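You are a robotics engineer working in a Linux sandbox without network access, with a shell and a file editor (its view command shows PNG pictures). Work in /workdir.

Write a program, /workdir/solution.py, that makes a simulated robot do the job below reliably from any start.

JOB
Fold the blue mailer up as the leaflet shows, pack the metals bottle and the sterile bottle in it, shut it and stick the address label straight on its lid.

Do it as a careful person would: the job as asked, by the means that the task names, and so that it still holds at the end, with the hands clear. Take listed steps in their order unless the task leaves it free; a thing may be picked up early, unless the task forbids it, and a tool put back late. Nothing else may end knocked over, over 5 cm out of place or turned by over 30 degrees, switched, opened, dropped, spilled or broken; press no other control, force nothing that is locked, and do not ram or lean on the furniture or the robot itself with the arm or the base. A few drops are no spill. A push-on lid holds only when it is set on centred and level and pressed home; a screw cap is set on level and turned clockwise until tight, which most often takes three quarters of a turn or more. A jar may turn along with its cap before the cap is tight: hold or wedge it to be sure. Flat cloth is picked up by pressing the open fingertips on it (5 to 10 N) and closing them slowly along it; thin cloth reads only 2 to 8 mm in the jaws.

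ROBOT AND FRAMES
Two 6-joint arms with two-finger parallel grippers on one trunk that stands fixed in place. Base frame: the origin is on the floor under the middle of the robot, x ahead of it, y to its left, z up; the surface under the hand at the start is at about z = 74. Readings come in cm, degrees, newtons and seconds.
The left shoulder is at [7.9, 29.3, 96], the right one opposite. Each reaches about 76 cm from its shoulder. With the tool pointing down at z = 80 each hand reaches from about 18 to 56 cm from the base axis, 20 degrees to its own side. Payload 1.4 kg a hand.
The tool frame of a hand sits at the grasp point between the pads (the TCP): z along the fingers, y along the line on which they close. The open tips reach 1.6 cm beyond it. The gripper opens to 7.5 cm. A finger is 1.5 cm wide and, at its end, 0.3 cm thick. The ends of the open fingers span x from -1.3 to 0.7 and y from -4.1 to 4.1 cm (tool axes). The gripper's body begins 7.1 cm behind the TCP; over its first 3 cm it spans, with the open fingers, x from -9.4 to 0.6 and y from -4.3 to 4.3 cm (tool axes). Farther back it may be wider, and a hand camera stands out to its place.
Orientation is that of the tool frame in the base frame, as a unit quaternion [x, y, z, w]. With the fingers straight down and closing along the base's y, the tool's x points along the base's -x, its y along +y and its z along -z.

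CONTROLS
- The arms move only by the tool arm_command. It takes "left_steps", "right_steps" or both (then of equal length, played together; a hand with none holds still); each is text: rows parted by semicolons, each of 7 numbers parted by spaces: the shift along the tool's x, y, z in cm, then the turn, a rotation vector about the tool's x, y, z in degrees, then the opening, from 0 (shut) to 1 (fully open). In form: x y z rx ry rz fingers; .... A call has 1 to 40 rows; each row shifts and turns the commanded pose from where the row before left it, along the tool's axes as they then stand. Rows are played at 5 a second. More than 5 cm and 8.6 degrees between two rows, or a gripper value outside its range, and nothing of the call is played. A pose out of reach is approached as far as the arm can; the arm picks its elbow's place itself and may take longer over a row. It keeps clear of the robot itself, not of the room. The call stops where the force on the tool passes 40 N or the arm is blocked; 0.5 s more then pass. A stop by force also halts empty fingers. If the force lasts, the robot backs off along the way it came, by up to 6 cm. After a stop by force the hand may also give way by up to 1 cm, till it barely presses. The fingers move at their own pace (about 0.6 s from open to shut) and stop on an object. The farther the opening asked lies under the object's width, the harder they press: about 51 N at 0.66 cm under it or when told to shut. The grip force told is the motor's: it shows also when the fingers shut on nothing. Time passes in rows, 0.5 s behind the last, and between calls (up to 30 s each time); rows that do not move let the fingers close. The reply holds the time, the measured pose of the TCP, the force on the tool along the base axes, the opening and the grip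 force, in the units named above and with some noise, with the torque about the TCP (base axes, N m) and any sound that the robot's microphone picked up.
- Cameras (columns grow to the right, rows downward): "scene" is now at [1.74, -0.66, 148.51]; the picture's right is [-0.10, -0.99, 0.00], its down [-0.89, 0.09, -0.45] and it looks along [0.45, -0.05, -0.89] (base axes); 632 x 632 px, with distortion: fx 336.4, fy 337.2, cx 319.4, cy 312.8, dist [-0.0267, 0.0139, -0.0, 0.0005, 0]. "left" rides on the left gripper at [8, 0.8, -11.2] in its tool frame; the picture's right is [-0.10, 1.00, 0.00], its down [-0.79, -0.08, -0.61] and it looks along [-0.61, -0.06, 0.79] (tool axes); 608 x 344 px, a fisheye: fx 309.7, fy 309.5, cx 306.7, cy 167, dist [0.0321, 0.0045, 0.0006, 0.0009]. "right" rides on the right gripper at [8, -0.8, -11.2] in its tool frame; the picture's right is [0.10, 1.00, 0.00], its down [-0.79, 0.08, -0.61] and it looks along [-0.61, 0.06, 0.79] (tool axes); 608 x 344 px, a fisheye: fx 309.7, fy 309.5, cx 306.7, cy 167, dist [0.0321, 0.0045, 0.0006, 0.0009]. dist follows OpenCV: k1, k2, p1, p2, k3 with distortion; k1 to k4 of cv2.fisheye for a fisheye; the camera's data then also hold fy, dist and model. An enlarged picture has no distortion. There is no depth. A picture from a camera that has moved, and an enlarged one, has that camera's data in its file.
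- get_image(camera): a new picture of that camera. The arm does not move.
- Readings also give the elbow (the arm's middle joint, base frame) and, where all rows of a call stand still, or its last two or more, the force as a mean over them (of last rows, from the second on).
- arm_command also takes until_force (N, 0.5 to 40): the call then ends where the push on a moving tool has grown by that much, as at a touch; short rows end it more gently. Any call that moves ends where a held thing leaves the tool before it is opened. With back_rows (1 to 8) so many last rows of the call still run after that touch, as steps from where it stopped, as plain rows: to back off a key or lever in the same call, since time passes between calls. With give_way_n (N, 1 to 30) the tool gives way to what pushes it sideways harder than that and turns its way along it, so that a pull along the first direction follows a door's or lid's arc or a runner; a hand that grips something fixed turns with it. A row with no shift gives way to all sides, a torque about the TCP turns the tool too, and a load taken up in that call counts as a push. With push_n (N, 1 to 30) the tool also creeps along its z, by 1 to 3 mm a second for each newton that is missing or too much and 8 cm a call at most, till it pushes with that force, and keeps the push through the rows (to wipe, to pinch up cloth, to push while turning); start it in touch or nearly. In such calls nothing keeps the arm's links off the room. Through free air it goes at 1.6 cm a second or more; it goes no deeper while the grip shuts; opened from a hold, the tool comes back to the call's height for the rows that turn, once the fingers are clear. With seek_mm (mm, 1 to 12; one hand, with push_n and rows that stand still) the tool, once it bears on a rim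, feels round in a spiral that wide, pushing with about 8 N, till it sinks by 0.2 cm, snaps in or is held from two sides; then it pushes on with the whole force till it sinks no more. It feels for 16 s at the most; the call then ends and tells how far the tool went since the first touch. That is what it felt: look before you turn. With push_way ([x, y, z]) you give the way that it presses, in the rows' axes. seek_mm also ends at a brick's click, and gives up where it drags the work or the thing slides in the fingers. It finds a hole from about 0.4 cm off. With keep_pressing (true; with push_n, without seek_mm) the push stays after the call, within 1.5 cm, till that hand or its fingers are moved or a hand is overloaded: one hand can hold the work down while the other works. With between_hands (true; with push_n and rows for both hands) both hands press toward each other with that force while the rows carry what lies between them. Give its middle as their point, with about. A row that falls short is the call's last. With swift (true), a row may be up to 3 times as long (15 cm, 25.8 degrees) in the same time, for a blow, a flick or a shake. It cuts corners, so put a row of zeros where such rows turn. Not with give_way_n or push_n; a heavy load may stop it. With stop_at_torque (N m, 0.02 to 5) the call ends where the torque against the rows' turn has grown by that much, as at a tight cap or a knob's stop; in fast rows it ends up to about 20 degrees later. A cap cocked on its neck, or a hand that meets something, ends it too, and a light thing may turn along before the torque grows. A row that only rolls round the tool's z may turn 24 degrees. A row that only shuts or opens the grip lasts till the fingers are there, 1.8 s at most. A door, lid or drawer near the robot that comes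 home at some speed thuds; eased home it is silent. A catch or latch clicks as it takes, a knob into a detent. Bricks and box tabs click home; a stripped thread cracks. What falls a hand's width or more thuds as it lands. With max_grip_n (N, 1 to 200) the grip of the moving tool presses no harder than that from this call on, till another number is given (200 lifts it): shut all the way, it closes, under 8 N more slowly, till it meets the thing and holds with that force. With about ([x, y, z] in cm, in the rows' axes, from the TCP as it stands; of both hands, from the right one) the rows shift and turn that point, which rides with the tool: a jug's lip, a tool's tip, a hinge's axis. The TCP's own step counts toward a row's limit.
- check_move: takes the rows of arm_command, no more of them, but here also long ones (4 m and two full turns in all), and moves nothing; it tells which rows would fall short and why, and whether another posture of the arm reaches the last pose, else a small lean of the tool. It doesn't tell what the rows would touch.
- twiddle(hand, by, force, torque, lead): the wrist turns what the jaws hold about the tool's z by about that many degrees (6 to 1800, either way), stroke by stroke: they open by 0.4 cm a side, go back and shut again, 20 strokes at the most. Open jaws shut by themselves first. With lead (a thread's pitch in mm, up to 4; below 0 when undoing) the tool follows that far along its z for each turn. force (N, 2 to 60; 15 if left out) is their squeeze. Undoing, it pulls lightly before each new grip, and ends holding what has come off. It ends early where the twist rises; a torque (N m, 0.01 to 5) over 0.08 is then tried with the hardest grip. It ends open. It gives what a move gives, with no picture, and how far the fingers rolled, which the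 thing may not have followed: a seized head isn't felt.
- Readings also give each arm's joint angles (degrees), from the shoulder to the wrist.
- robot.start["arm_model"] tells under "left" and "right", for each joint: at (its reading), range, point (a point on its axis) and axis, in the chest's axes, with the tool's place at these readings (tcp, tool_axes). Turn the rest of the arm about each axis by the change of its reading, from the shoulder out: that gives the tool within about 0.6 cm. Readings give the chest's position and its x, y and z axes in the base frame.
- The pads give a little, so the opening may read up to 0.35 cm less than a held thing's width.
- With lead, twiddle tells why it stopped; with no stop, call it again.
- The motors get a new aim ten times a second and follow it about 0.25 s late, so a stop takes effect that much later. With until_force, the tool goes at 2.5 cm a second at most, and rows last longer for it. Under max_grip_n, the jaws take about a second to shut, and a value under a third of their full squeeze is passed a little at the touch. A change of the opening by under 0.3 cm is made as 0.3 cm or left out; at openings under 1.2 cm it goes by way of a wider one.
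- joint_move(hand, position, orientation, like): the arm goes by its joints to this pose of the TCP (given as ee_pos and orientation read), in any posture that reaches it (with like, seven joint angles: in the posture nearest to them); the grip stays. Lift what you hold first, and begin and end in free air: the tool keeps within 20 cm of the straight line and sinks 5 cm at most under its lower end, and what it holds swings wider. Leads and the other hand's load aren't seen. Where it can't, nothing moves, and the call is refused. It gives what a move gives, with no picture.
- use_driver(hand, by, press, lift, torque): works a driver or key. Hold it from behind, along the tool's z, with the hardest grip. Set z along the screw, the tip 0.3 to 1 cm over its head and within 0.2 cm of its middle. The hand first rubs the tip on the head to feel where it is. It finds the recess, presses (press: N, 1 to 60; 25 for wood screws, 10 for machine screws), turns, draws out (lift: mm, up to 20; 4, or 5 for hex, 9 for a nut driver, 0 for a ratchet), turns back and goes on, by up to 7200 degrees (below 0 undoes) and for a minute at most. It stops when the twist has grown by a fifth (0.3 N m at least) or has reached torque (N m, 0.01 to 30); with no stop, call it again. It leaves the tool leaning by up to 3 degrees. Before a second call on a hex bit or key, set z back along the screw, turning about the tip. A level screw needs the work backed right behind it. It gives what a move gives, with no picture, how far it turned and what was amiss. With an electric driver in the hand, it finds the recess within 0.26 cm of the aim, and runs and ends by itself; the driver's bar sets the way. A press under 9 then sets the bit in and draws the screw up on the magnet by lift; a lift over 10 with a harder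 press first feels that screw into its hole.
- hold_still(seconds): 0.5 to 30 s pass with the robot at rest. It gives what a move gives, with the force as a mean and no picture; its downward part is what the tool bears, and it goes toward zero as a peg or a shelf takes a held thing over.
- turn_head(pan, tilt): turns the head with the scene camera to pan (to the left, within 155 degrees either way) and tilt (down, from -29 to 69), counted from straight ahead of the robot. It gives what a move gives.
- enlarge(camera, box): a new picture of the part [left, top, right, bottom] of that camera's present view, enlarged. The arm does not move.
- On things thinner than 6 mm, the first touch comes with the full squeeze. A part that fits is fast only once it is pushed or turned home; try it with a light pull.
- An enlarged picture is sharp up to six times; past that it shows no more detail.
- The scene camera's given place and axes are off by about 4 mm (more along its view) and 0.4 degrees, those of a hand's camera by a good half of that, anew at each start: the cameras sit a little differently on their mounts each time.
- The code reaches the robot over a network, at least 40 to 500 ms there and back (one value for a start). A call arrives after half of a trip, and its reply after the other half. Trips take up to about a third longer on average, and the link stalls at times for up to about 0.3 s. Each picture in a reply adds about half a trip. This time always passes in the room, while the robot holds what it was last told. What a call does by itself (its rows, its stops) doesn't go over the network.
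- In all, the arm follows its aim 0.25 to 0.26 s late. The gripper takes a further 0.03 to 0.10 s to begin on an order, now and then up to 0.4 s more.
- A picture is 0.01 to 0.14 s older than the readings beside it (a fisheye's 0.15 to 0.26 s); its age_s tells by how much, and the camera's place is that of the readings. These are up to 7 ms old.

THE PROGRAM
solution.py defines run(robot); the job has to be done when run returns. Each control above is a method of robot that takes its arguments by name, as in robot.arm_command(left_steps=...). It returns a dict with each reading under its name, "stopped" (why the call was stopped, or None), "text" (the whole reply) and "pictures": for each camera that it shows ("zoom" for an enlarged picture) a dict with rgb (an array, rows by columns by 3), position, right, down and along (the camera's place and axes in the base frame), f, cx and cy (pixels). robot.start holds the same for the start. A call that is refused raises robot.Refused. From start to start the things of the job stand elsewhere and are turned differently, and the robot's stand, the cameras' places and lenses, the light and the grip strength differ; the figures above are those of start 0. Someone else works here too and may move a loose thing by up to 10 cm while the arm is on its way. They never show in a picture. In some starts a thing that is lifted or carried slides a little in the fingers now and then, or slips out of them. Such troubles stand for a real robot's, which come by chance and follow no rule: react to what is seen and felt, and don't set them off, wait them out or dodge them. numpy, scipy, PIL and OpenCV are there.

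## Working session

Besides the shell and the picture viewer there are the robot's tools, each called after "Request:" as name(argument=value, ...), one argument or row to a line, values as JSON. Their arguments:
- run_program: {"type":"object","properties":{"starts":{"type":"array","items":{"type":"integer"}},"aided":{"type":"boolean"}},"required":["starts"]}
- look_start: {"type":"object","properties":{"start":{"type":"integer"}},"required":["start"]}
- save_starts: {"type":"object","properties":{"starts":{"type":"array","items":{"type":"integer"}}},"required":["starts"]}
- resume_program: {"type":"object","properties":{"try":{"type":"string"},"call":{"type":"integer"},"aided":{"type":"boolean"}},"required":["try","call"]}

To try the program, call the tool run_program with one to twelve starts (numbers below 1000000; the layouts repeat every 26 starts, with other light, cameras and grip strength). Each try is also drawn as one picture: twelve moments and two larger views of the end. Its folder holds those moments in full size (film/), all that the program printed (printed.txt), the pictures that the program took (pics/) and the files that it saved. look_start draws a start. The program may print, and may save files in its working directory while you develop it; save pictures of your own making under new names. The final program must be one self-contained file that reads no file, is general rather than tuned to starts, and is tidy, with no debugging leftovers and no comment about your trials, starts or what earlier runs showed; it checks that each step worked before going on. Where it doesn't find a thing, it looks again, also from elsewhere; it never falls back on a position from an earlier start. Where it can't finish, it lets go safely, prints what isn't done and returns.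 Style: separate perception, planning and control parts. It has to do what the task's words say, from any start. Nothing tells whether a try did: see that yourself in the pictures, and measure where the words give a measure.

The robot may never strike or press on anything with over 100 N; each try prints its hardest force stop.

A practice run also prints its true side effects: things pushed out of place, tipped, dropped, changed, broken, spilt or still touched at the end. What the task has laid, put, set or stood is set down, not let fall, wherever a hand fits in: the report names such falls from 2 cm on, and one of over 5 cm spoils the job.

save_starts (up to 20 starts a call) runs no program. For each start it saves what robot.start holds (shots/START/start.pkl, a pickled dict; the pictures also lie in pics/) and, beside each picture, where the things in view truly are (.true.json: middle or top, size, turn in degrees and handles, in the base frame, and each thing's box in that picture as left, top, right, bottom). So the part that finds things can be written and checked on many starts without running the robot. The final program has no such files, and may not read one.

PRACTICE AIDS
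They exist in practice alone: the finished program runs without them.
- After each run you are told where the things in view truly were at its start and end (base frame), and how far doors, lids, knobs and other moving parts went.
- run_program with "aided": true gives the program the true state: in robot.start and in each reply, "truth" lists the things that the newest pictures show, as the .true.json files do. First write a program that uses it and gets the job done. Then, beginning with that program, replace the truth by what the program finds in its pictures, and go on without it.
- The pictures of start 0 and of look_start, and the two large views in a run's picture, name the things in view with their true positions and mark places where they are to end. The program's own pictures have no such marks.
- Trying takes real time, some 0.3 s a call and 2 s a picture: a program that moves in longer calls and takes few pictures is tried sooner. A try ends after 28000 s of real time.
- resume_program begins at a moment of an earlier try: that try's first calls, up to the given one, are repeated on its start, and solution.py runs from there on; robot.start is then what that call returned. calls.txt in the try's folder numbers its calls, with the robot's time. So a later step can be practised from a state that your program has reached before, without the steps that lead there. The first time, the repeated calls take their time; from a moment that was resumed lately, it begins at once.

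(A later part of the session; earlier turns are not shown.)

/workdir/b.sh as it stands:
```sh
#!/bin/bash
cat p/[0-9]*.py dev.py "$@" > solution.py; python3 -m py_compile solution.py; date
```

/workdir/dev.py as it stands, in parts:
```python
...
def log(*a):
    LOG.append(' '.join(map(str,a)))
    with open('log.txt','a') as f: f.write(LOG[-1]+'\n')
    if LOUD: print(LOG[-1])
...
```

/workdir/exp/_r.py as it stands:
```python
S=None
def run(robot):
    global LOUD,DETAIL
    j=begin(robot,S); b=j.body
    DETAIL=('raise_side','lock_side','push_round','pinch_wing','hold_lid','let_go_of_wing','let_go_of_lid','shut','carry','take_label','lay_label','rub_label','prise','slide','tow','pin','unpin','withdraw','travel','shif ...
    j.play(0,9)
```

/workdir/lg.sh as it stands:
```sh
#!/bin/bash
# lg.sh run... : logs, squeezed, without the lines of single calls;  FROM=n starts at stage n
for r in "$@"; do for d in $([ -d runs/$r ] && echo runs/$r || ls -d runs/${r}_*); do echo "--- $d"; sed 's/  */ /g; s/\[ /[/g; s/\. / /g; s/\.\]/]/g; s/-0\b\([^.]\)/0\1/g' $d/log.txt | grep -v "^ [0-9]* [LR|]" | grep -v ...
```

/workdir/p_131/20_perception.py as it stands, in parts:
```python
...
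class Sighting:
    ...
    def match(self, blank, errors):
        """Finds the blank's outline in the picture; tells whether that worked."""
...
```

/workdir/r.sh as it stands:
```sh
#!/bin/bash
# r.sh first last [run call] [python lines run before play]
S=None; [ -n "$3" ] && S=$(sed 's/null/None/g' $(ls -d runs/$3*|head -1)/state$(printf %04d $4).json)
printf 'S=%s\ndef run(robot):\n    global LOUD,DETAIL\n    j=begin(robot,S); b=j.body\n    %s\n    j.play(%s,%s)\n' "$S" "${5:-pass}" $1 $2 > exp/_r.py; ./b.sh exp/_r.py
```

```bash
cd /workdir; FROM=3 W=190 ./lg.sh 132_start214 | head -90
```

```text
--- runs/132_start214
== 3 raising the front and back walls
 slide#104-112 2/2 -> [42 4 -89]
 look#115 (41.9 4.2 -89)d[-0.4 -0.4]+0 ov0.97 
 prise#115-124 left 25
 look#126 (41.9 4.3 -89)d[-0.4 -0.3]+0 ov0.97 front=6?
 prise#126-135 left 37
 look#137 (42.2 4.3 -89)d[-0.4 -0.4]0 ov0.97 front=17?
 prise#137-146 left 36
 look#148 (42.3 3.9 -89)d[-0.3 -0.4]+0 ov0.97 LBE=10
 prise#148-157 left 42
 look#159 (42.3 3.8 -89)d[-0.4 -0.4]0 ov0.97 LBE=21
 STOP 165 stopped in row 22 (left hand): the arm was blocked; the commanded pose is now the measured one
 prise#159-168 left 49
 look#170 (41.1 3.8 -89)d[-0.6 -0.4]0 ov0.96 base=18
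 slide#170-178 5/5 -> [40 10 -89]
 look#181 (40.5 8.8 -91)d[-0.7 -0.4]0 ov0.96 
 push_round#187-205 right back 0.0
 look#209 (40.4 8.8 -92)d[-0.3 -0.3]+0 ov0.98 back=51? lid=0? LBE=22?(27) LW=0? RBE=0 RW=21
 slide#209-217 3/3 -> [44 8 -92]
 look#219 (43.6 8.3 -91)d[-0.3 -0.3]+1 ov0.96 
 push_round#230-252 right front 0.1
 look#256 (43.6 8.3 -91)d[-0.4 -0.3]0 ov0.95 front=91?(96) LFE=-20 RFE=-20
 tow#256-263 left -> [42 8 -91]
 look#265 (41.4 8.1 -92)d[-0.4 -0.3]+0 ov0.95 
 push_round#271-286 right back 0.0
 look#290 (41.2 8.0 -92)d[-0.5 -0.4]0 ov0.96 back=88? lid=0? LBE=-5? RBE=-13? RW=16
 done #290 t0 cpu30
== 4 turning the ears in
 carry#290-302 sterile left (0, 0, 15, 0) -> [52 48 -120]
 find#307 sterile [51 48 -123] d [-0.5 -0.5] -3
 push_round#313-326 left back ear 0.0
 push_round#326-340 left front ear 0.0
 look#344 (41.2 8.0 -92)d[-0.4 -0.3]0 ov0.96 front=82? back=76? LFE=74 LBE=72?
 tow#344-351 left -> [43 10 -92]
 look#353 (42.2 10.0 -93)d[-0.4 -0.4]+0 ov0.96 
 push_round#359-373 right back ear 0.0
 push_round#373-387 right front ear 0.0
 look#391 (42.1 10.0 -93)d[-0.4 -0.4]+0 ov0.96 front=83?(89) back=75? RFE=79 RBE=77(87)
 done #391 t0 cpu13
== 5 rolling the side walls
 tow#391-398 right -> [40 16 -93]
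 look#401 (39.9 15.9 -93)d[-0.5 -0.3]0 ov0.96 RBE=77(87)
 STOP 425 stopped in row 1 (right hand): the held thing left the tool; the commanded pose is now the measured one
 STOP 426 stopped in row 2 (right hand): the held thing left the tool; the commanded pose is now the measured one
 SOUND 439 heard: click, click
 lock_side#427-441 right clicks 2
 look#443 (40.1 17.4 -93)d[-0.5 -0.3]+1 ov0.96 RO=90
 carry#443-455 metals left (15, 0, 0, 0) -> [55 36 -90]
 find#460 metals [54 36 -91] d [-0.6 -0.3] -1
 !raise_side#460-484: the side wall does not fold double
 look#489 (41.1 16.4 -93)d[-0.4 -0.3]0 ov0.96 LO=0 LT=92(33) LI=5(72)
 carry#489-501 sterile left (15, 0, 0, 0) -> [52 52 -90]
 find#506 sterile [52 52 -92] d [-0.5 -0.4] -2
 !raise_side#506-530: the side wall does not fold double
 look#535 (42.3 15.2 -93)d[-0.4 -0.4]+1 ov0.96 LT=92(32) LI=5(72)
 carry#535-547 sterile left (15, 0, 0, 0) -> [52 52 -60]
 find#552 sterile [52 52 -62] d [-0.6 -0.3] -2
 carry#552-564 sterile left (15, 0, 0, 0) -> [52 52 -60]
 find#568 sterile [53 53 -61] d [-0.6 -0.2] -1
 !raise_side#568-592: the side wall does not fold double
 look#597 (43.1 14.8 -92)d[-0.4 -0.3]+0 ov0.96 LO=0 LT=92(33) LI=5(73)
 carry#597-609 sterile left (15, 0, 0, 0) -> [52 52 -60]
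 find#614 sterile [51 52 -61] d [-0.5 -0.2] -1
 carry#614-626 sterile left (15, 0, 0, 0) -> [52 52 -60]
 find#630 sterile [53 53 -61] d [-0.6 -0.2] -2
 !raise_side#630-654: the side wall does not fold double
 look#659 (43.5 12.2 -88)d[-0.4 -0.3]0 ov0.96 LO=0 LT=92(31) LI=6(72)
 !raise_side#659-683: the side wall does not fold double
 look#688 (44.9 9.3 -83)d[-0.4 -0.3]0 ov0.96 LFE=70(90) LI=6(93)
GAVE UP the left wall does not lock
```

```bash
cd /workdir && cat > dl.sh <<'E'
#!/bin/bash
# dl.sh run first last [keep-regex] : per-call lines, squeezed; only angles that match the regex
python3 - "$@" <<'P'
import sys,re
run,a,b=sys.argv[1],int(sys.argv[2]),int(sys.argv[3]); keep=sys.argv[4] if len(sys.argv)>4 else '.'; aim=len(sys.argv)>5
on=False
for l in open(f'runs/{run}/log.txt'):
    m=re.match(r' {3}(\d+) ',l)
    if m: on=a<=int(m[1])<=b
    if not on: continue
    l=re.sub(r' +',' ',l.rstrip()).replace('[ ','[').replace('. ',' ').replace('.]',']').replace(' ]',']')
    if l.startswith(' aim'):
        if aim: print('   '+(l if sys.argv[5]=='2' else l.split(' q ')[0]))
        continue
    if m: l=re.sub(r' (\w+)=(-?\d+\??)',lambda k:k[0] if re.fullmatch(keep,k[1]) else '',l)
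    print(l[:200])
P
E
chmod +x dl.sh; ./dl.sh 132_start214 461 488 'L[OTI]|LFE|LBE' 1; ./dl.sh 132_start214 402 426 'R[OTI]' 
```

```text
 461 R[4.2 -5.5 9.1]4.5/0 <29 F[-1 -0 -1] | [-0.3 0.4] -1 LBE=72? LFE=74
    aim [4.5 -5.3 8.7] push [0 0 0]
 463 R[4.5 -5.5 2.3]4.5/0 <28 F[-0 0 2] | [-0.3 0.4] -1 LBE=72 LFE=74
    aim [4.5 -5.3 2.7] push [0 0 0]
 464 R[4.7 -5.7 2.2]0.1/60 <27 F[-4 2 -1] | [-0.3 -0.2] 0 LBE=72 LFE=74
    aim [4.5 -5.3 2.7] push [0 0 0]
 465 L[-23.1 0.4 6.3]0.0/46 <58 F[3 -3 1] R[4.8 -5.7 2.2]0.1/60 <27 F[-5 2 1] | [-0.2 -0.2] 0 LBE=72? LFE=74?
    aim [-23 0.5 6.4] push [0 0 0]
 466 L[-23.2 0.6 1.7]0.0/46 <58 F[4 -3 2] R[4.8 -5.7 2.2]0.1/60 <27 F[-5 2 0] | [-0.2 -0.2] 0 LBE=72? LFE=74?
    aim [-23 0.5 1.4] push [0 0 0]
 467 L[-23.2 0.7 1.7]0.0/46 <58 F[4 -3 3] R[5.1 -5.8 3.1]0.1/60 <36 F[-4 3 -2] | [-0.1 -0.2] -1 LBE=72? LFE=74?
    aim [5 -5.3 3.8] push [0 0 0]
 468 L[-17.3 0.7 1.4]0.0/46 <58 F[-4 2 -2] R[5.1 -5.8 3.2]0.1/60 <37 F[-4 2 -2] | [-0.1 -0.2] -1 LBE=72 LFE=74
    aim [-17.2 0.5 1.3] push [0 0 0]
 469 L[-17.3 0.7 1.3]0.0/46 <58 F[-4 2 -4] R[4.9 -5.7 2.6]0.1/60 <27 F[5 -3 13] | [0.5 -0.1] -1 LBE=72 LFE=74 LI=8 LO=6 LT=9
    aim [4.5 -5.3 2.7] push [0 0 -10]
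 470 L[-14.9 0.8 1.6]0.0/46 <58 F[-7 0 -4] R[4.9 -5.7 2.6]0.1/60 <27 F[5 -4 14] | [0.5 -0.1] -1 LBE=72 LFE=74 LI=15 LO=8 LT=24
    aim [-14.3 0.5 1.5] push [1.5 0 1.5]
 471 L[-13.4 1.1 2.7]0.0/46 <59 F[-4 1 -2] R[4.9 -5.7 2.6]0.1/61 <27 F[3 -2 14] | [0.5 -0.1] -1 LBE=72 LFE=75 LI=15 LO=7 LT=87
    aim [-13.5 0.5 2] push [1.5 0 1.5]
 472 L[-11 0.3 3.5]0.0/46 <60 F[-5 2 -3] R[4.9 -5.7 2.6]0.1/60 <27 F[5 -2 12] | [0.5 -0.1] -1 LBE=73 LFE=74 LI=12 LO=6 LT=120
    aim [-11.6 0.5 3.3] push [1.2 0 0.7]
 473 L[-11.3 0.3 5.5]3.0/0 <56 F[-4 2 -1] R[4.9 -5.7 2.6]0.1/60 <27 F[4 -2 13] | [0.5 -0.1] -1 LBE=72 LFE=74 LI=10 LO=5 LT=102
    aim [-11.4 0.3 5.3] push [1 0 0]
 474 L[-10.3 -0.1 5.3]3.3/0 <57 F[-3 2 -2] R[4.9 -5.7 2.6]0.1/60 <27 F[4 -3 13] | [0.5 -0.1] -1 LBE=72 LFE=74 LI=11 LO=5 LT=116
    aim [-10.5 0 5.2] push [2 0 0]
 475 L[-9.1 -0.4 5.3]3.9/0 <57 F[-5 2 -2] R[4.9 -5.7 2.6]0.1/60 <27 F[5 -2 12] | [0.5 -0.1] -1 LBE=80 LFE=79 LI=12 LO=3 LT=128
    aim [-9.6 -0.3 5.1] push [3 0 -1]
 476 L[-8.8 -0.6 4.2]4.2/0 <55 F[-3 2 -1] R[4.9 -5.7 2.6]0.1/60 <27 F[4 -2 13] | [0.5 -0.1] -1 LBE=87 LFE=87 LI=12 LT=142
    aim [-8.8 -0.6 4.6] push [2 0 -2]
 477 L[-8.5 -1.1 3.7]3.9/0 <42 F[-2 3 -1] R[4.9 -5.7 2.6]0.1/60 <27 F[4 -2 12] | [0.5 -0.1] -1 LBE=89 LFE=89 LI=11 LT=145
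    aim [-8.4 -1 3.9] push [2 0 -3]
 478 L[-8.6 -1.3 2.8]3.3/0 <26 F[-1 1 1] R[4.9 -5.7 2.6]0.1/60 <27 F[4 -2 13] | [0.4 -0.1] -1 LBE=89 LFE=89 LI=10 LT=147
    aim [-8.5 -1 3] push [1 0 -3]
 479 L[-8.7 -1.3 2.3]2.4/0 <14 F[-1 3 0] R[4.9 -5.7 2.6]0.1/60 <27 F[4 -1 12] | [0.4 -0.1] -1 LBE=92 LFE=92 LI=10 LT=150
    aim [-8.8 -1 2.3] push [1 0 -3]
 480 L[-8.8 -1.3 2.3]2.4/0 <13 F[-1 3 -1] R[4.9 -5.9 2.5]4.5/0 <27 F[-0 0 -2] | [0.4 -0.1] -1 LBE=92 LFE=92 LI=10 LT=149
    aim [4.9 -5.7 2.6] push [0 0 0]
 481 L[-8.8 -1.3 2.3]2.4/0 <13 F[-0 3 -1] R[5 -5.8 9.1]4.5/0 <26 F[2 -0 -3] | [0.4 -0.1] -1 LBE=92 LFE=92 LI=10 LT=149
    aim [4.9 -5.7 9.6] push [0 0 0]
 482 L[-8.8 -1.3 2.3]2.4/0 <13 F[-1 3 -1] | [0.4 -0.1] -1 LBE=91 LFE=91 LI=10 LT=149
    aim [26.4 -5.6 17] push [0 0 0]
 483 L[-9.1 -1 2.1]1.6/1 <-2 F[1 0 3] | [0.5 -0] -1 LBE=89 LFE=89 LI=10 LT=147
    aim [-9.2 -1 2] push [0.5 0 -3]
 484 L[-8.8 -0.5 2.4]0.1/60 <-3 F[-2 -0 4] | [0.1 1.1] 1 LBE=73 LFE=92 LI=5 LT=96
    aim [-9.2 -1 2] push [0.5 0 -3]
 !raise_side#460-484: the side wall does not fold double
 485 L[-8.6 -0.3 2.6]0.1/60 <-2 F[-2 1 -1] | [0.3 1.3] 0 LBE=72 LFE=89 LI=5 LT=92
    aim [-8.8 -0.5 2.4] push [0 0 0]
 486 L[-8.4 0.1 2.9]1.6/0 <-2 F[1 2 -2] | [0.7 1.4] 0 LBE=72 LFE=79 LI=5 LT=92
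    aim [-8.6 -0.3 2.6] push [0 0 0]
 487 L[-8.5 -2.3 9.2]1.6/0 <-2 F[-0 -0 -3] | [0.7 1.4] 0 LBE=72 LFE=74 LI=5 LT=92
    aim [-8.4 -2.3 9.1] push [0 0 0]
 488 | [0.7 1.4] 0 LBE=72? LFE=74 LI=5 LT=92
    aim [-25.5 -8.7 17] push [0 0 0]
 look#489 (41.1 16.4 -93)d[-0.4 -0.3]-0 ov0.96 LO=0 LT=92(33) LI=5(72)
 402 L[-4.3 -5.4 8.7]4.6/0 <28 F[-1 -0 1] | [-0.3 0.5] 0
 404 L[-4.6 -5.3 2.8]4.6/0 <28 F[-0 1 2] | [-0.3 0.5] 0
 405 L[-4.4 -5.3 2.8]0.2/60 <28 F[-1 1 1] | [-0.3 0.3] -1
 406 L[-4.4 -5.3 2.8]0.2/60 <28 F[-1 3 -1] R[23 0.4 6.5]0.0/42 <58 F[-1 1 3] | [-0.2 0.2] -1
 407 L[-4.4 -5.3 2.8]0.2/60 <28 F[1 2 0] R[23 0.5 1.6]0.0/41 <58 F[1 -2 4] | [-0.2 0.2] -1
 408 L[-5.3 -5.6 3.6]0.2/60 <36 F[1 -4 1] R[23 0.6 1.6]0.0/41 <58 F[1 0 3] | [-0.7 0] -1
 409 L[-5.3 -5.6 3.6]0.2/60 <37 F[0 -3 1] R[17.4 0.5 1.3]0.0/42 <58 F[2 -1 2] | [-0.7 0] -1
 410 L[-4.8 -5.3 2.9]0.2/60 <28 F[-3 2 16] R[17.4 0.5 1.1]0.0/42 <57 F[2 -1 2] | [-0.7 -0.1] -1 RI=8 RO=9 RT=9
 411 L[-4.8 -5.3 2.9]0.2/60 <28 F[-4 -0 17] R[14.7 0.6 1.7]0.0/42 <58 F[6 -2 -2] | [-0.7 0] 0 RI=10 RO=17 RT=22
 412 L[-4.8 -5.2 2.9]0.2/60 <28 F[-3 1 15] R[12.3 0.6 2.8]0.0/42 <59 F[2 -1 -4] | [-0.8 0.1] 0 RO=46 RT=8
 413 L[-4.8 -5.2 2.9]0.2/60 <28 F[-3 -1 16] R[10.7 0.4 3.7]0.0/42 <58 F[2 0 -3] | [-0.8 0.1] 0 RO=73 RT=8
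 414 L[-4.8 -5.2 2.9]0.2/60 <28 F[-3 -0 14] R[11.4 0.1 5.4]3.0/0 <56 F[-1 2 -4] | [-0.8 0.1] 0 RO=81 RT=8
 415 L[-4.8 -5.2 2.9]0.2/60 <28 F[-4 -0 15] R[10.2 -0.2 5.5]3.3/0 <56 F[4 -2 1] | [-0.8 0.1] 0 RI=2 RO=90 RT=10
 416 L[-4.8 -5.2 2.9]0.2/60 <28 F[-4 -0 15] R[9.8 -0.3 4.8]3.9/0 <55 F[4 -2 4] | [-0.8 0.1] 0 RI=10 RO=91 RT=24
 417 L[-4.8 -5.2 2.9]0.2/60 <28 F[-3 0 15] R[9.1 -0.3 4.3]4.2/0 <56 F[5 -2 4] | [-0.8 0.1] 0 RI=11 RO=91 RT=53
 418 L[-4.8 -5.2 2.9]0.2/59 <28 F[-3 0 16] R[8 -0.7 4.4]3.9/1 <43 F[2 -0 -0] | [-0.8 0.1] 0 RI=24 RO=90 RT=65
 419 L[-4.8 -5.2 2.9]0.2/60 <28 F[-2 1 16] R[8.2 -1 3.2]3.2/0 <27 F[2 -1 3] | [-0.8 0.1] 0 RI=81 RO=90 RT=50
 420 L[-4.8 -5.2 2.9]0.2/61 <28 F[-3 -1 16] R[8.3 -1.1 2.7]2.5/1 <14 F[4 -2 4] | [-0.8 0.1] 0 RI=100 RO=89 RT=46
 421 L[-4.9 -5.4 3]4.5/0 <28 F[1 -0 -1] R[8.3 -1.2 2.5]2.5/0 <14 F[3 -0 3] | [-0.8 0] 0 RI=102 RO=89 RT=46
 422 L[-4.9 -5.6 9.3]4.5/0 <28 F[-0 0 -2] R[8.5 -1.2 2.3]2.5/1 <13 F[3 -1 3] | [-0.6 0] 0 RI=103 RO=89 RT=47
 423 R[8.6 -1.4 2.1]2.5/0 <13 F[2 -1 2] | [-0.4 -0.1] 0 RI=103 RO=89 RT=49
 424 R[8.9 -1.4 1.8]1.4/3 <-2 F[3 -2 3] | [-0.7 -0.1] 0 RI=116 RO=90 RT=53
 STOP 425 stopped in row 1 (right hand): the held thing left the tool; the commanded pose is now the measured one
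 425 R[9 -1.3 1.9]1.2/3 <-2 F[-0 -0 0] | [-0.7 -0.2] 1 RI=118 RO=90 RT=55
 STOP 426 stopped in row 2 (right hand): the held thing left the tool; the commanded pose is now the measured one
 426 R[8.8 -1.2 1.9]0.6/28 <-2 F[1 -0 1] | [-1.1 0] 0 RI=124 RO=90 RT=55
```

```bash
cd /workdir && FROM=1 W=170 ./lg.sh 132_start209 | grep -v "^ find\|   done\|^ done" | head -150
```

```text
--- runs/132_start209
== 1 laying the blank square
 STOP 20 stopped in row 13 (left hand): the force on the tool passed its limit at 40 N (the readings are from after the
 !slide#12-20: stopped in row 13 (left hand): the force on the tool passed its limit at 40 N (t
 look#28 (47.8 -4.6 -99)d[-0.2 -0.4]+0 ov0.97 
 slide#28-37 3/3 -> [47 -4 -87]
 look#40 (47.4 -3.9 -91)d[-0.2 -0.4]+0 ov0.97 
== 2 checking the arms against the blank
 look#43 (47.4 -3.9 -91)d[-0.2 -0.4]+0 ov0.97 
 calibrate#44-72 left 0.52 [-0.8 -0.5 0.2 4.5 -0.5 -4.2] [1.3 -0.4 -0.8]
 look#74 (47.5 -3.7 -91)d[-0.1 -0.2]+0 ov0.98 
 calibrate#74-102 right 0.47 [0.1 -1.1 0.7 -0.6 -0.9 3.5] [-0.1 -0.8 -0.5]
 look#104 (47.5 -3.7 -91)d[-0.1 -0.2]+0 ov0.98 
== 3 raising the front and back walls
 prise#104-113 right 25
 look#116 (47.5 -3.7 -91)d[0 -0.2]+0 ov0.97 front=6
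 carry#116-128 metals left (15, 0, 0, 0) -> [44 52 -90]
 !set_aside#133-133: the sterile bottle is out of reach
 !set_aside#136-136: the sterile bottle is out of reach
 slide#139-148 14/14 -> [47 22 -91]
 look#151 (45.9 17.0 -101)d[-0.2 -0.2]+0 ov0.93 
 !set_aside#151-151: the sterile bottle is out of reach
 !set_aside#156-156: the sterile bottle is out of reach
 slide#159-168 4/4 -> [47 22 -90]
 look#171 (46.7 22.0 -96)d[-0.3 -0.3]+1 ov0.97 
 STOP 177 stopped in row 15 (left hand): the held thing left the tool; the commanded pose is now the measured one
 prise#171-181 left 37
 look#183 (46.9 22.0 -96)d[-0.2 -0.3]+1 ov0.97 front=15
 !set_aside#183-183: the sterile bottle is out of reach
 !set_aside#188-188: the sterile bottle is out of reach
 slide#191-200 2/2 -> [47 22 -90]
 look#203 (46.9 22.0 -96)d[-0.2 -0.3]+1 ov0.98 
 !set_aside#203-203: the sterile bottle is out of reach
 !set_aside#208-208: the sterile bottle is out of reach
 slide#211-220 2/2 -> [47 22 -90]
 look#223 (46.9 22.0 -96)d[-0.2 -0.3]+1 ov0.98 
 prise#223-232 left 36
 look#234 (47.0 21.4 -96)d[-0.2 -0.2]+1 ov0.97 LBE=12
 !set_aside#234-234: the sterile bottle is out of reach
 !set_aside#239-239: the sterile bottle is out of reach
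 slide#242-251 2/2 -> [47 21 -90]
 look#254 (47.0 21.4 -97)d[-0.3 -0.2]+0 ov0.97 
 prise#254-263 left 42
 look#265 (47.0 20.8 -96)d[-0.2 -0.3]+1 ov0.97 LBE=19
 !set_aside#265-265: the sterile bottle is out of reach
 !set_aside#270-270: the sterile bottle is out of reach
 slide#273-282 2/2 -> [47 21 -90]
 look#285 (47.0 20.8 -97)d[-0.3 -0.3]+0 ov0.97 
 STOP 291 stopped in row 22 (left hand): the arm was blocked; the commanded pose is now the measured one
 prise#285-294 left 49
 look#296 (45.7 21.0 -98)d[-0.2 -0.2]+0 ov0.98 back=20?
 slide#296-305 5/5 -> [41 14 -90]
 look#308 (40.9 14.8 -93)d[-0.5 -0.3]+1 ov0.97 
 push_round#314-332 right back 0.0
 look#336 (40.1 15.0 -96)d[-0.1 -0.2]0 ov0.97 back=50? LBE=22(32) RBE=0 RW=22
 slide#336-345 4/4 -> [44 16 -90]
 look#348 (44.7 16.2 -92)d[-0.1 -0.2]+0 ov0.98 LBE=22(32)
 push_round#359-381 right front 0.2
 look#385 (44.8 16.3 -92)d[-0.2 -0.2]+0 ov0.98 front=82?(90) LBE=22(32)
 tow#385-392 right -> [42 10 -92]
 look#395 (41.9 10.0 -92)d[-0.1 -0.2]+0 ov0.98 
 push_round#401-416 right back 0.0
 look#420 (41.5 10.0 -92)d[-0.1 -0.2]+0 ov0.97 back=102?(94) lid=0? LBE=-21? LW=-3 RBE=-23 RW=16
== 4 turning the ears in
 push_round#426-438 left back ear 0.0
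 push_round#438-453 left front ear 0.0
 look#457 (41.5 10.0 -92)d[-0.1 -0.2]+0 ov0.97 front=74?(66) back=79? LFE=85 LBE=76
 tow#457-464 left -> [43 10 -92]
 look#466 (41.8 9.8 -92)d[-0.2 -0.2]0 ov0.97 
 push_round#472-486 right back ear 0.0
 push_round#486-501 right front ear 0.0
 look#505 (41.8 9.9 -92)d[-0.2 -0.2]+1 ov0.97 front=73?(66) back=78? RFE=86 RBE=79(85)
== 5 rolling the side walls
 SOUND 534 heard: click, click
 lock_side#530-536 right clicks 2
 look#538 (42.2 11.5 -92)d[-0.1 -0.2]+0 ov0.97 RO=89
 STOP 561 stopped in row 7 (left hand): the held thing left the tool; the commanded pose is now the measured one
 SOUND 565 heard: click, click
 lock_side#563-567 left clicks 2
 look#569 (43.1 10.8 -92)d[-0.1 -0.2]+1 ov0.97 LO=90
== 6 folding the wings and the tuck flap
 tow#569-576 right -> [42 2 -92]
 look#579 (41.9 2.1 -92)d[-0.1 -0.2]+1 ov0.97 
 hold_lid#579-583 left 0.11/55
 push_round#583-598 right tuck 0.0
 pinch_wing#598-609 right 0.36/55
 let_go_of_lid#609-611 left
 pinch_wing#611-623 left 4.17/53
 look#632 (43.9 3.2 -94)d[-0.1 -0.2]+0 ov0.95 LW=60 RW=104(109)
 side#635 lid=0(2) tuck=44(54)
 pinch_wing#639-648 left 0.43/7
 pinch_wing#650-660 right 0.50/37
 look#669 (46.0 3.7 -95)d[-0.1 -0.2]+0 ov0.96 lid=1? LW=103(108) RW=104(110)
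 side#672 lid=1(3) tuck=44(51)
== 7 packing the bottles
 carry#678-690 sterile left (40, 180, 0, 0) -> [46 1 85]
 look#696 (46.0 3.7 -95)d[-0.1 -0.1]+0 ov0.96 lid=1?
 carry#696-708 metals left (40, 0, 0, 0) -> [47 7 -95]
 look#714 (46.0 3.7 -95)d[-0.1 -0.1]+0 ov0.96 lid=1?
== 8 shutting the lid
 side#717 lid=1(2) tuck=44(60)
 look#727 (46.4 3.4 -97)d[-0.2 -0.2]+0 ov0.96 lid=36? tuck=45(55) RW=101(110)
 side#730 lid=36(36) tuck=45(33)
 shift#730-736 -> [46 3 -90]
 look#739 (46.4 3.4 -90)d[-0.2 -0.2]+0 ov0.96 tuck=45(35) RW=101(110)
 shut#739-769 left
 look#772 (40.3 3.7 -106)d[-0.2 -0.2]+0 ov0.96 lid=54? RW=101(110)
 side#775 lid=54(54) tuck=35(33)
 shift#775-781 -> [43 4 -90]
 look#784 (43.1 3.9 -90)d[-0.1 -0.1]+1 ov0.97 RW=101(110)
 shut#784-815 left
 look#818 (38.1 4.4 -108)d[-0.1 -0.2]0 ov0.96 lid=54 RW=101(110)
 side#821 lid=54(52) tuck=37(36)
 shift#821-827 -> [43 4 -90]
 look#830 (43.0 3.9 -90)d[-0.1 -0.2]0 ov0.97 RW=101(110)
 shut#830-861 left
 look#864 (37.3 4.1 -106)d[-0.2 -0.2]+1 ov0.96 lid=55 RW=101(110)
 side#867 lid=55(52) tuck=37(33)
 shift#867-873 -> [43 4 -90]
 look#876 (43.1 4.0 -90)d[-0.2 -0.2]+0 ov0.97 RW=101(110)
 shut#876-906 left
 look#909 (37.9 4.1 -102)d[-0.1 -0.2]+1 ov0.96 lid=55 RW=101(110)
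 side#912 lid=55(54) tuck=35(33)
GAVE UP the lid does not stay shut
```

```bash
cd /workdir && ./dl.sh 132_start209 583 598 'lid|tuck|back'; ./dl.sh 132_start209 718 769 'lid|tuck|back' 1
```

```text
 583 L[-6.6 5.5 11.4]0.1/55 <72 F[0 -2 1] | [-0.2 -0.1] -1 back=89
 hold_lid#579-583 left 0.11/55
 584 L[-6.6 5.6 11.4]0.1/55 <72 F[-0 -3 2] R[3.2 10.3 22.2]0.0/42 <55 F[2 -9 -2] | [-0.2 -0.1] -1 back=89
 585 L[-6.6 5.6 11.4]0.1/55 <72 F[0 -2 0] R[-0.8 8.3 17.2]0.0/43 <55 F[0 -2 2] | [-0.2 -0.1] -1 back=89
 586 L[-6.5 5.8 11.4]0.1/55 <72 F[-3 -0 6] R[-0.9 6.9 18.3]0.0/42 <55 F[-3 10 -1] | [-0.1 0] -1 back=89
 587 L[-6.5 5.4 11.4]0.1/55 <73 F[-2 -1 6] R[-0.9 5.9 18.4]0.0/42 <55 F[-2 10 1] | [-0.1 -0.2] -1 back=89 tuck=8
 588 L[-6.4 5.4 11.4]0.1/55 <73 F[-2 -2 5] R[-0.9 5.3 18.4]0.0/42 <56 F[-1 11 1] | [-0.1 -0.2] -2 back=89 tuck=15
 589 L[-6.5 5.4 11.3]0.1/55 <73 F[-1 -3 5] R[-0.9 4.5 18.1]0.0/42 <55 F[-1 10 1] | [-0.1 -0.2] -2 back=89 tuck=32
 590 L[-6.4 5.4 11.3]0.1/55 <73 F[-2 -4 4] R[-1 3.5 17.8]0.0/43 <54 F[-1 10 3] | [-0.1 -0.3] -2 back=89 tuck=52
 591 L[-6.5 5.4 11.3]0.1/56 <72 F[-1 -1 3] R[-0.9 3.1 17.4]0.0/42 <54 F[-1 9 5] | [-0.1 -0.3] -2 back=89 tuck=60
 592 L[-6.5 5.4 11.3]0.1/55 <73 F[0 -7 -1] R[-0.9 3 17.1]0.0/41 <53 F[2 9 8] | [-0.1 -0.3] -2 back=89 tuck=65
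 593 L[-6.4 5.4 11.4]0.1/55 <73 F[-1 -7 -2] R[-0.9 3 17]0.0/42 <53 F[1 6 8] | [-0.2 -0.3] -2 back=89 tuck=68
 594 L[-6.5 5.5 11.3]0.1/55 <73 F[-2 -2 0] R[-0.9 3 16.7]0.0/42 <52 F[2 5 9] | [-0.2 -0.3] -2 back=89 tuck=71
 595 L[-6.4 5.6 11.3]0.1/55 <73 F[-4 0 -0] R[-0.9 3 16.5]0.0/42 <51 F[1 5 10] | [-0.2 -0.3] -2 back=89 lid=3 tuck=75
 596 L[-6.4 5.6 11.3]0.1/55 <73 F[-1 2 -0] R[-1.1 3.1 16.3]0.0/42 <50 F[2 3 11] | [-0.2 -0.3] -2 back=89 lid=3 tuck=78
 597 L[-6.4 5.6 11.3]0.1/55 <73 F[-2 2 1] R[-1.1 3.1 16.3]0.0/42 <50 F[3 4 10] | [-0.2 -0.3] -2 back=89 lid=3 tuck=79
 598 L[-6.4 5.3 11.5]0.1/55 <73 F[1 -4 2] R[3 4.6 22.7]0.0/43 <54 F[-1 1 -2] | [-0.2 -0.4] -1 back=89 tuck=45
 push_round#583-598 right tuck 0.0
 718 L[0.1 5.8 23.2]3.0/0 <36 F[-2 -4 -2] | [-0.1 0.1] 0 back=90 tuck=44
    aim [0 5.9 21.8] push [0 0 0]
 720 L[-0.1 5.8 18.1]3.0/0 <33 F[-2 -1 1] | [-0.1 0.1] 0 back=90 tuck=44
    aim [0 5.9 17.8] push [0 0 0]
 721 L[-0.2 0 14.3]3.0/1 <29 F[2 6 3] | [-0.1 0.1] 0 back=92 lid=31 tuck=64
    aim [0 1.2 14.9] push [0 -0.1 -3.2]
 722 L[-0.2 -2.2 11.5]3.0/0 <30 F[1 5 1] | [0.1 0.6] -2 back=92 lid=52 tuck=54
    aim [-0 -2.4 11.7] push [0 0 -2]
 723 L[-0.1 -3.5 8.8]3.0/0 <30 F[0 4 0] | [0.1 0.6] -2 back=92 lid=68 tuck=51
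    aim [0 -3.9 8.7] push [0 0 -1.5]
 724 L[0.1 -0.4 20.5]3.0/0 <30 F[-3 -6 -2] | [0.1 0.6] -2 back=91 lid=36 tuck=45
    aim [-0 -0 20.3] push [0 0 0]
 725 | [0.1 0.6] -2 back=91 lid=36 tuck=45
    aim [-24.8 -15.1 17] push [0 0 0]
 726 | [0.1 0.6] -2 back=91? lid=36 tuck=45
    aim [27 -10.8 17] push [0 0 0]
 look#727 (46.4 3.4 -97)d[-0.2 -0.2]+0 ov0.96 lid=36? tuck=45(55) RW=101(110)
 728 | [-0.2 0.2] 0 back=91? lid=36 tuck=45
    aim [22 0 17] push [0 0 0]
 side#730 lid=36(36) tuck=45(33)
 731 L[-12.7 0.3 8.2]0.0/42 <25 F[-0 -2 -0] | [-0.2 0.2] 0 back=91 lid=36 tuck=45
    aim [-12.9 -0 7.4] push [0 0 0]
 732 L[-12.7 0.5 8.3]0.0/42 <25 F[0 -2 -0] R[12.9 0.1 7.6]0.0/42 <25 F[0 0 2] | [-0.2 0.2] 0 back=91? lid=36 tuck=45
    aim [12.9 0 7.4] push [0 0 0]
 734 L[-11.9 0.2 2.7]0.0/42 <25 F[-2 0 2] R[11.9 0.2 2.6]0.0/42 <25 F[-0 0 2] | [-0.2 0.2] 0 back=91? lid=36 tuck=45?
    aim [-11.9 -0 2.4] push [0 0 0]
    aim [11.9 0 2.4] push [0 0 0]
 735 L[-9.8 -0.7 2.6]0.0/42 <23 F[-4 4 -2] R[9.9 0.9 2.3]0.0/42 <27 F[6 -5 2] | [-0 0.3] 5 back=91? lid=35 tuck=45?
    aim [-9.8 -1.2 2.4] push [4 0.5 0]
    aim [9.8 1.2 2.4] push [-4 -0.5 0]
 736 L[-12.8 -0.5 2.1]0.0/43 <25 F[1 4 -3] R[12.7 0.1 2.3]0.0/42 <25 F[-2 3 -2] | [-0.2 0.2] 0 back=91 lid=35? tuck=45?
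    aim [-12.9 0 2.4] push [0 0 0]
    aim [12.9 -0 2.4] push [0 0 0]
 shift#730-736 -> [46 3 -90]
 737 R[12.8 0.1 2.4]0.0/43 <25 F[-2 5 -3] | [-0.2 0.2] 0 back=91 lid=35 tuck=45
    aim [-26 -13.4 17] push [0 0 0]
 738 | [-0.2 0.2] 0 back=91? lid=35? tuck=45
    aim [26 -13.4 17] push [0 0 0]
 look#739 (46.4 3.4 -90)d[-0.2 -0.2]+0 ov0.96 tuck=45(35) RW=101(110)
 740 R[10.4 8.9 5.3]5.0/0 <60 F[1 -8 1] | [-0.2 0.2] 0 back=91 lid=35 tuck=45
    aim [10.2 9 5.4] push [0 0 0]
 742 R[2.3 6 3.4]5.0/0 <60 F[-0 9 -2] | [-0.2 -0.1] -1 back=91 lid=35 tuck=45
    aim [2.2 6 3.4] push [0 0 0]
 743 R[2.1 6.3 3.4]4.9/0 <60 F[0 1 17] | [-0.3 -0.1] -1 back=91 lid=35 tuck=45
    aim [2.2 6 2.4] push [0 0 -16]
 744 R[2.2 6.4 3.4]4.9/0 <60 F[-1 -1 16] | [-0.3 -0.1] -1 back=91 lid=35 tuck=45
    aim [2.1 6.3 3.4] push [0 0 -16]
 745 R[2.2 6.4 3.4]4.9/0 <60 F[1 -1 16] | [-0.3 -0.1] -1 back=91 lid=35 tuck=45
    aim [2.2 6.4 3.4] push [0 0 -16]
 746 L[4.2 -1.2 20.6]2.5/0 <31 F[-1 -2 -2] R[2.1 6.4 3.4]4.9/0 <60 F[0 1 16] | [-0.3 -0.1] -1 back=91 lid=35 tuck=45
    aim [4.3 -1 19.7] push [0 0 0]
 747 L[4.3 -1.1 16.9]2.5/0 <31 F[0 0 2] R[2.1 6.4 3.4]4.9/0 <60 F[-0 -0 15] | [-0.3 -0.1] -1 back=91 lid=35 tuck=45
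    aim [4.3 -1 16.7] push [0 0 0]
 748 L[4.2 -1.7 14.3]3.1/0 <31 F[-1 1 3] R[2.1 6.4 3.4]4.9/0 <60 F[0 0 16] | [-0.2 -0] -1 back=91 lid=38 tuck=45
    aim [4.3 -1.8 14.3] push [0 0.6 -0.6]
 749 L[4.4 -2 13.6]3.8/0 <31 F[0 1 3] R[2.1 6.4 3.4]4.9/0 <60 F[-1 0 14] | [-0.2 -0] -1 back=91 lid=43 tuck=45
    aim [4.3 -2.2 13.2] push [-0 1.3 -1.2]
 750 L[4.3 -2.1 10.7]5.0/2 <30 F[0 -2 4] R[2.1 6.4 3.4]4.9/0 <60 F[0 -1 15] | [-0.2 -0] -1 back=90 lid=61 tuck=50
    aim [4.3 -1.7 10.7] push [-0 3.1 -2.1]
 751 L[4.5 -0.2 10.3]4.5/0 <32 F[1 -0 3] R[2.1 6.4 3.4]4.9/0 <60 F[0 0 16] | [-0.2 -0] -1 back=91 lid=60 tuck=44
    aim [4.3 -1.6 9.8] push [0 2.9 -2]
 752 L[4.6 -0.2 10.3]4.5/0 <32 F[-0 -1 2] R[2.1 6.4 3.4]4.9/0 <60 F[0 0 15] | [-0.2 -0] -1 back=91 lid=60 tuck=44
    aim [4.3 -1.6 9.8] push [0 2.9 -2]
 753 L[4.4 -0.7 10]4.5/0 <31 F[1 1 1] R[2.1 6.4 3.4]4.9/0 <60 F[1 -0 15] | [-0.4 -0.3] -2 back=92 lid=60 tuck=44
    aim [4.3 -1.6 9.8] push [0 2.9 -2]
 754 L[4.1 -1.3 9]3.6/0 <30 F[-1 1 3] R[2.1 6.4 3.4]4.9/0 <60 F[-0 -0 15] | [-0.5 -0.5] -2 back=92 lid=66 tuck=44
    aim [4.3 -1.3 9.1] push [0 2.2 -2.2]
 755 L[3.6 -4 6.7]3.7/0 <27 F[2 3 0] R[2.1 6.4 3.4]4.9/0 <60 F[-1 0 14] | [-0.7 -2.6] -7 back=92 lid=85 tuck=44
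    aim [4.3 -1.7 8.2] push [0 0.5 -1.9]
 756 L[4.1 -3.1 7.2]3.7/0 <29 F[2 3 -0] R[2.1 6.4 3.4]4.9/0 <60 F[-0 -0 15] | [-0.3 -2] -4 back=92 lid=83 tuck=44
    aim [4.3 -1.7 8.2] push [0 0.5 -1.9]
 757 L[4 -2.7 7.3]3.7/0 <30 F[1 3 -1] R[2.1 6.4 3.4]4.9/0 <59 F[0 0 15] | [-0.3 -2] -4 back=92 lid=82 tuck=44
    aim [4.3 -1.7 8.2] push [0 0.5 -1.9]
 758 L[4.3 -2 7.5]3.7/0 <33 F[2 4 -1] R[2.1 6.4 3.4]4.9/0 <59 F[1 0 16] | [-0.3 -1.8] -4 back=92 lid=82 tuck=44
    aim [4.3 -2 7.3] push [0 0 -1.6]
 759 L[4.7 -1.8 7]3.6/0 <36 F[-0 1 2] R[2.1 6.4 3.4]4.9/0 <59 F[0 -0 15] | [-0 -1.5] -3 back=91 lid=87 tuck=41
    aim [4.3 -2.2 6.3] push [0 0 -1.2]
 760 L[4.7 -1.8 7]3.6/0 <35 F[0 1 4] R[2.1 6.4 3.4]4.9/0 <59 F[0 -0 16] | [-0 -1.4] -3 back=91 lid=87 tuck=41
    aim [4.3 -2.2 6.3] push [0 0 -1.2]
 761 L[4.7 -1.8 7]3.6/0 <36 F[-0 -0 5] R[2.1 6.4 3.4]4.9/0 <59 F[0 -1 15] | [-0 -1.4] -3 back=91 lid=87 tuck=40
    aim [4.3 -2.2 6.3] push [0 0 -1.2]
 762 L[3.9 -3.6 6.5]3.6/0 <30 F[-2 -4 1] R[2.1 6.4 3.4]4.9/0 <59 F[-0 1 16] | [-0.6 -3.2] -9 back=92 lid=87 tuck=40
    aim [4.3 -2.8 6.9] push [0 0 -2.5]
 763 L[3.7 -4.5 6.1]5.5/0 <29 F[-1 -3 2] R[2.1 6.4 3.4]4.9/0 <59 F[0 0 15] | [-0.7 -4.7] -13 back=92 lid=87 tuck=40
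    aim [4.3 -3.9 6.7] push [0 0 -4]
 764 L[3.9 -4.7 6.2]7.5/0 <30 F[-0 6 7] R[2.1 6.4 3.4]4.9/0 <59 F[-0 1 14] | [-0.5 -5.7] -15 back=92 lid=87 tuck=38
    aim [4.3 -5 5.9] push [0 0 -6]
 765 L[4 -4.8 6]7.5/0 <30 F[-0 -1 8] R[2.1 6.4 3.4]4.9/0 <59 F[1 -0 16] | [-0.5 -5.7] -15 back=92 lid=87 tuck=38
    aim [4.3 -5.1 5.4] push [0 0 -7]
 766 L[4.1 -4.6 6.1]7.5/0 <30 F[-1 3 17] R[2.1 6.4 3.4]4.9/0 <59 F[0 0 15] | [-0.5 -5.7] -15 back=92 lid=88 tuck=38
    aim [4.3 -5.1 5.3] push [0 0 -10]
 767 L[3.7 -4.6 8.8]7.5/0 <30 F[-1 0 -2] R[2.1 6.4 3.4]4.9/0 <59 F[0 -0 16] | [-0.5 -5.8] -16 back=92 lid=64 tuck=35
    aim [4.1 -4.6 9.1] push [0 0 0]
 768 L[3.9 -4.8 20.1]7.5/0 <30 F[-1 0 -1] R[2.2 6.4 3.4]4.9/0 <59 F[0 1 15] | [-0.5 -5.9] -16 back=91 lid=54 tuck=35
    aim [4.1 -4.6 20.1] push [0 0 0]
 769 L[4 -4.8 20.1]7.5/0 <30 F[-1 -0 -3] R[10 9.2 6.4]5.0/0 <60 F[-1 -10 1] | [-0.5 -5.9] -16 back=91 lid=54 tuck=35
    aim [10.2 9.4 6.4] push [0 0 0]
 shut#739-769 left
```

```bash
cd /workdir && wc -l p/*.py && cat full.sh && cat m.py | head -60
```

```text
   400 p/10_geometry.py
   494 p/20_perception.py
   802 p/30_planning.py
   258 p/40_control.py
    59 p/45_scene.py
   380 p/48_hands.py
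   428 p/50_job.py
  2821 total
#!/bin/bash
./r.sh 0 9 "" "" "DETAIL=('raise_side','lock_side','push_round','pinch_wing','hold_lid','let_go_of_wing','let_go_of_lid','shut','carry','take_label','lay_label','rub_label','prise','slide','tow','pin','unpin','withdraw','travel','shift','bend_lid'); j.on=('',); b.joints=True"
#!/usr/bin/env python3
# m.py 'run:call:first:last[:python]' ...   one solution.py for several resume points, told apart by the robot's time
import sys,glob,json,re,subprocess
out='SPECS=[]\n'
for i,spec in enumerate(sys.argv[1:]):
    run,call,first,last,*code=spec.split(':',4); call=int(call)
    d=sorted(glob.glob(f'runs/{run}')+glob.glob(f'runs/{run}_*'))[0]
    S=json.load(open(f'{d}/state{call:04d}.json'))
    t=[float(l.split()[1]) for l in open(d+'/calls.txt') if l.split()[0]==str(call)][0]
    out+=f'def spec{i}(j,b):\n    global LOUD,DETAIL,LIMIT\n    {(code or ["pass"])[0]}\n    j.play({first},{last})\nSPECS.append(({t},{S!r},spec{i}))\n'
out+='''def run(robot):
    t,S,f=min(SPECS,key=lambda s:abs(s[0]-robot.start['time']))
    j=begin(robot,S); j.body.n0=j.body.n
    try: f(j,j.body)
    except Limit: print('LIMIT #%d'%j.body.n)
'''
open('exp/_r.py','w').write(out); subprocess.run(['./b.sh','exp/_r.py'])
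```

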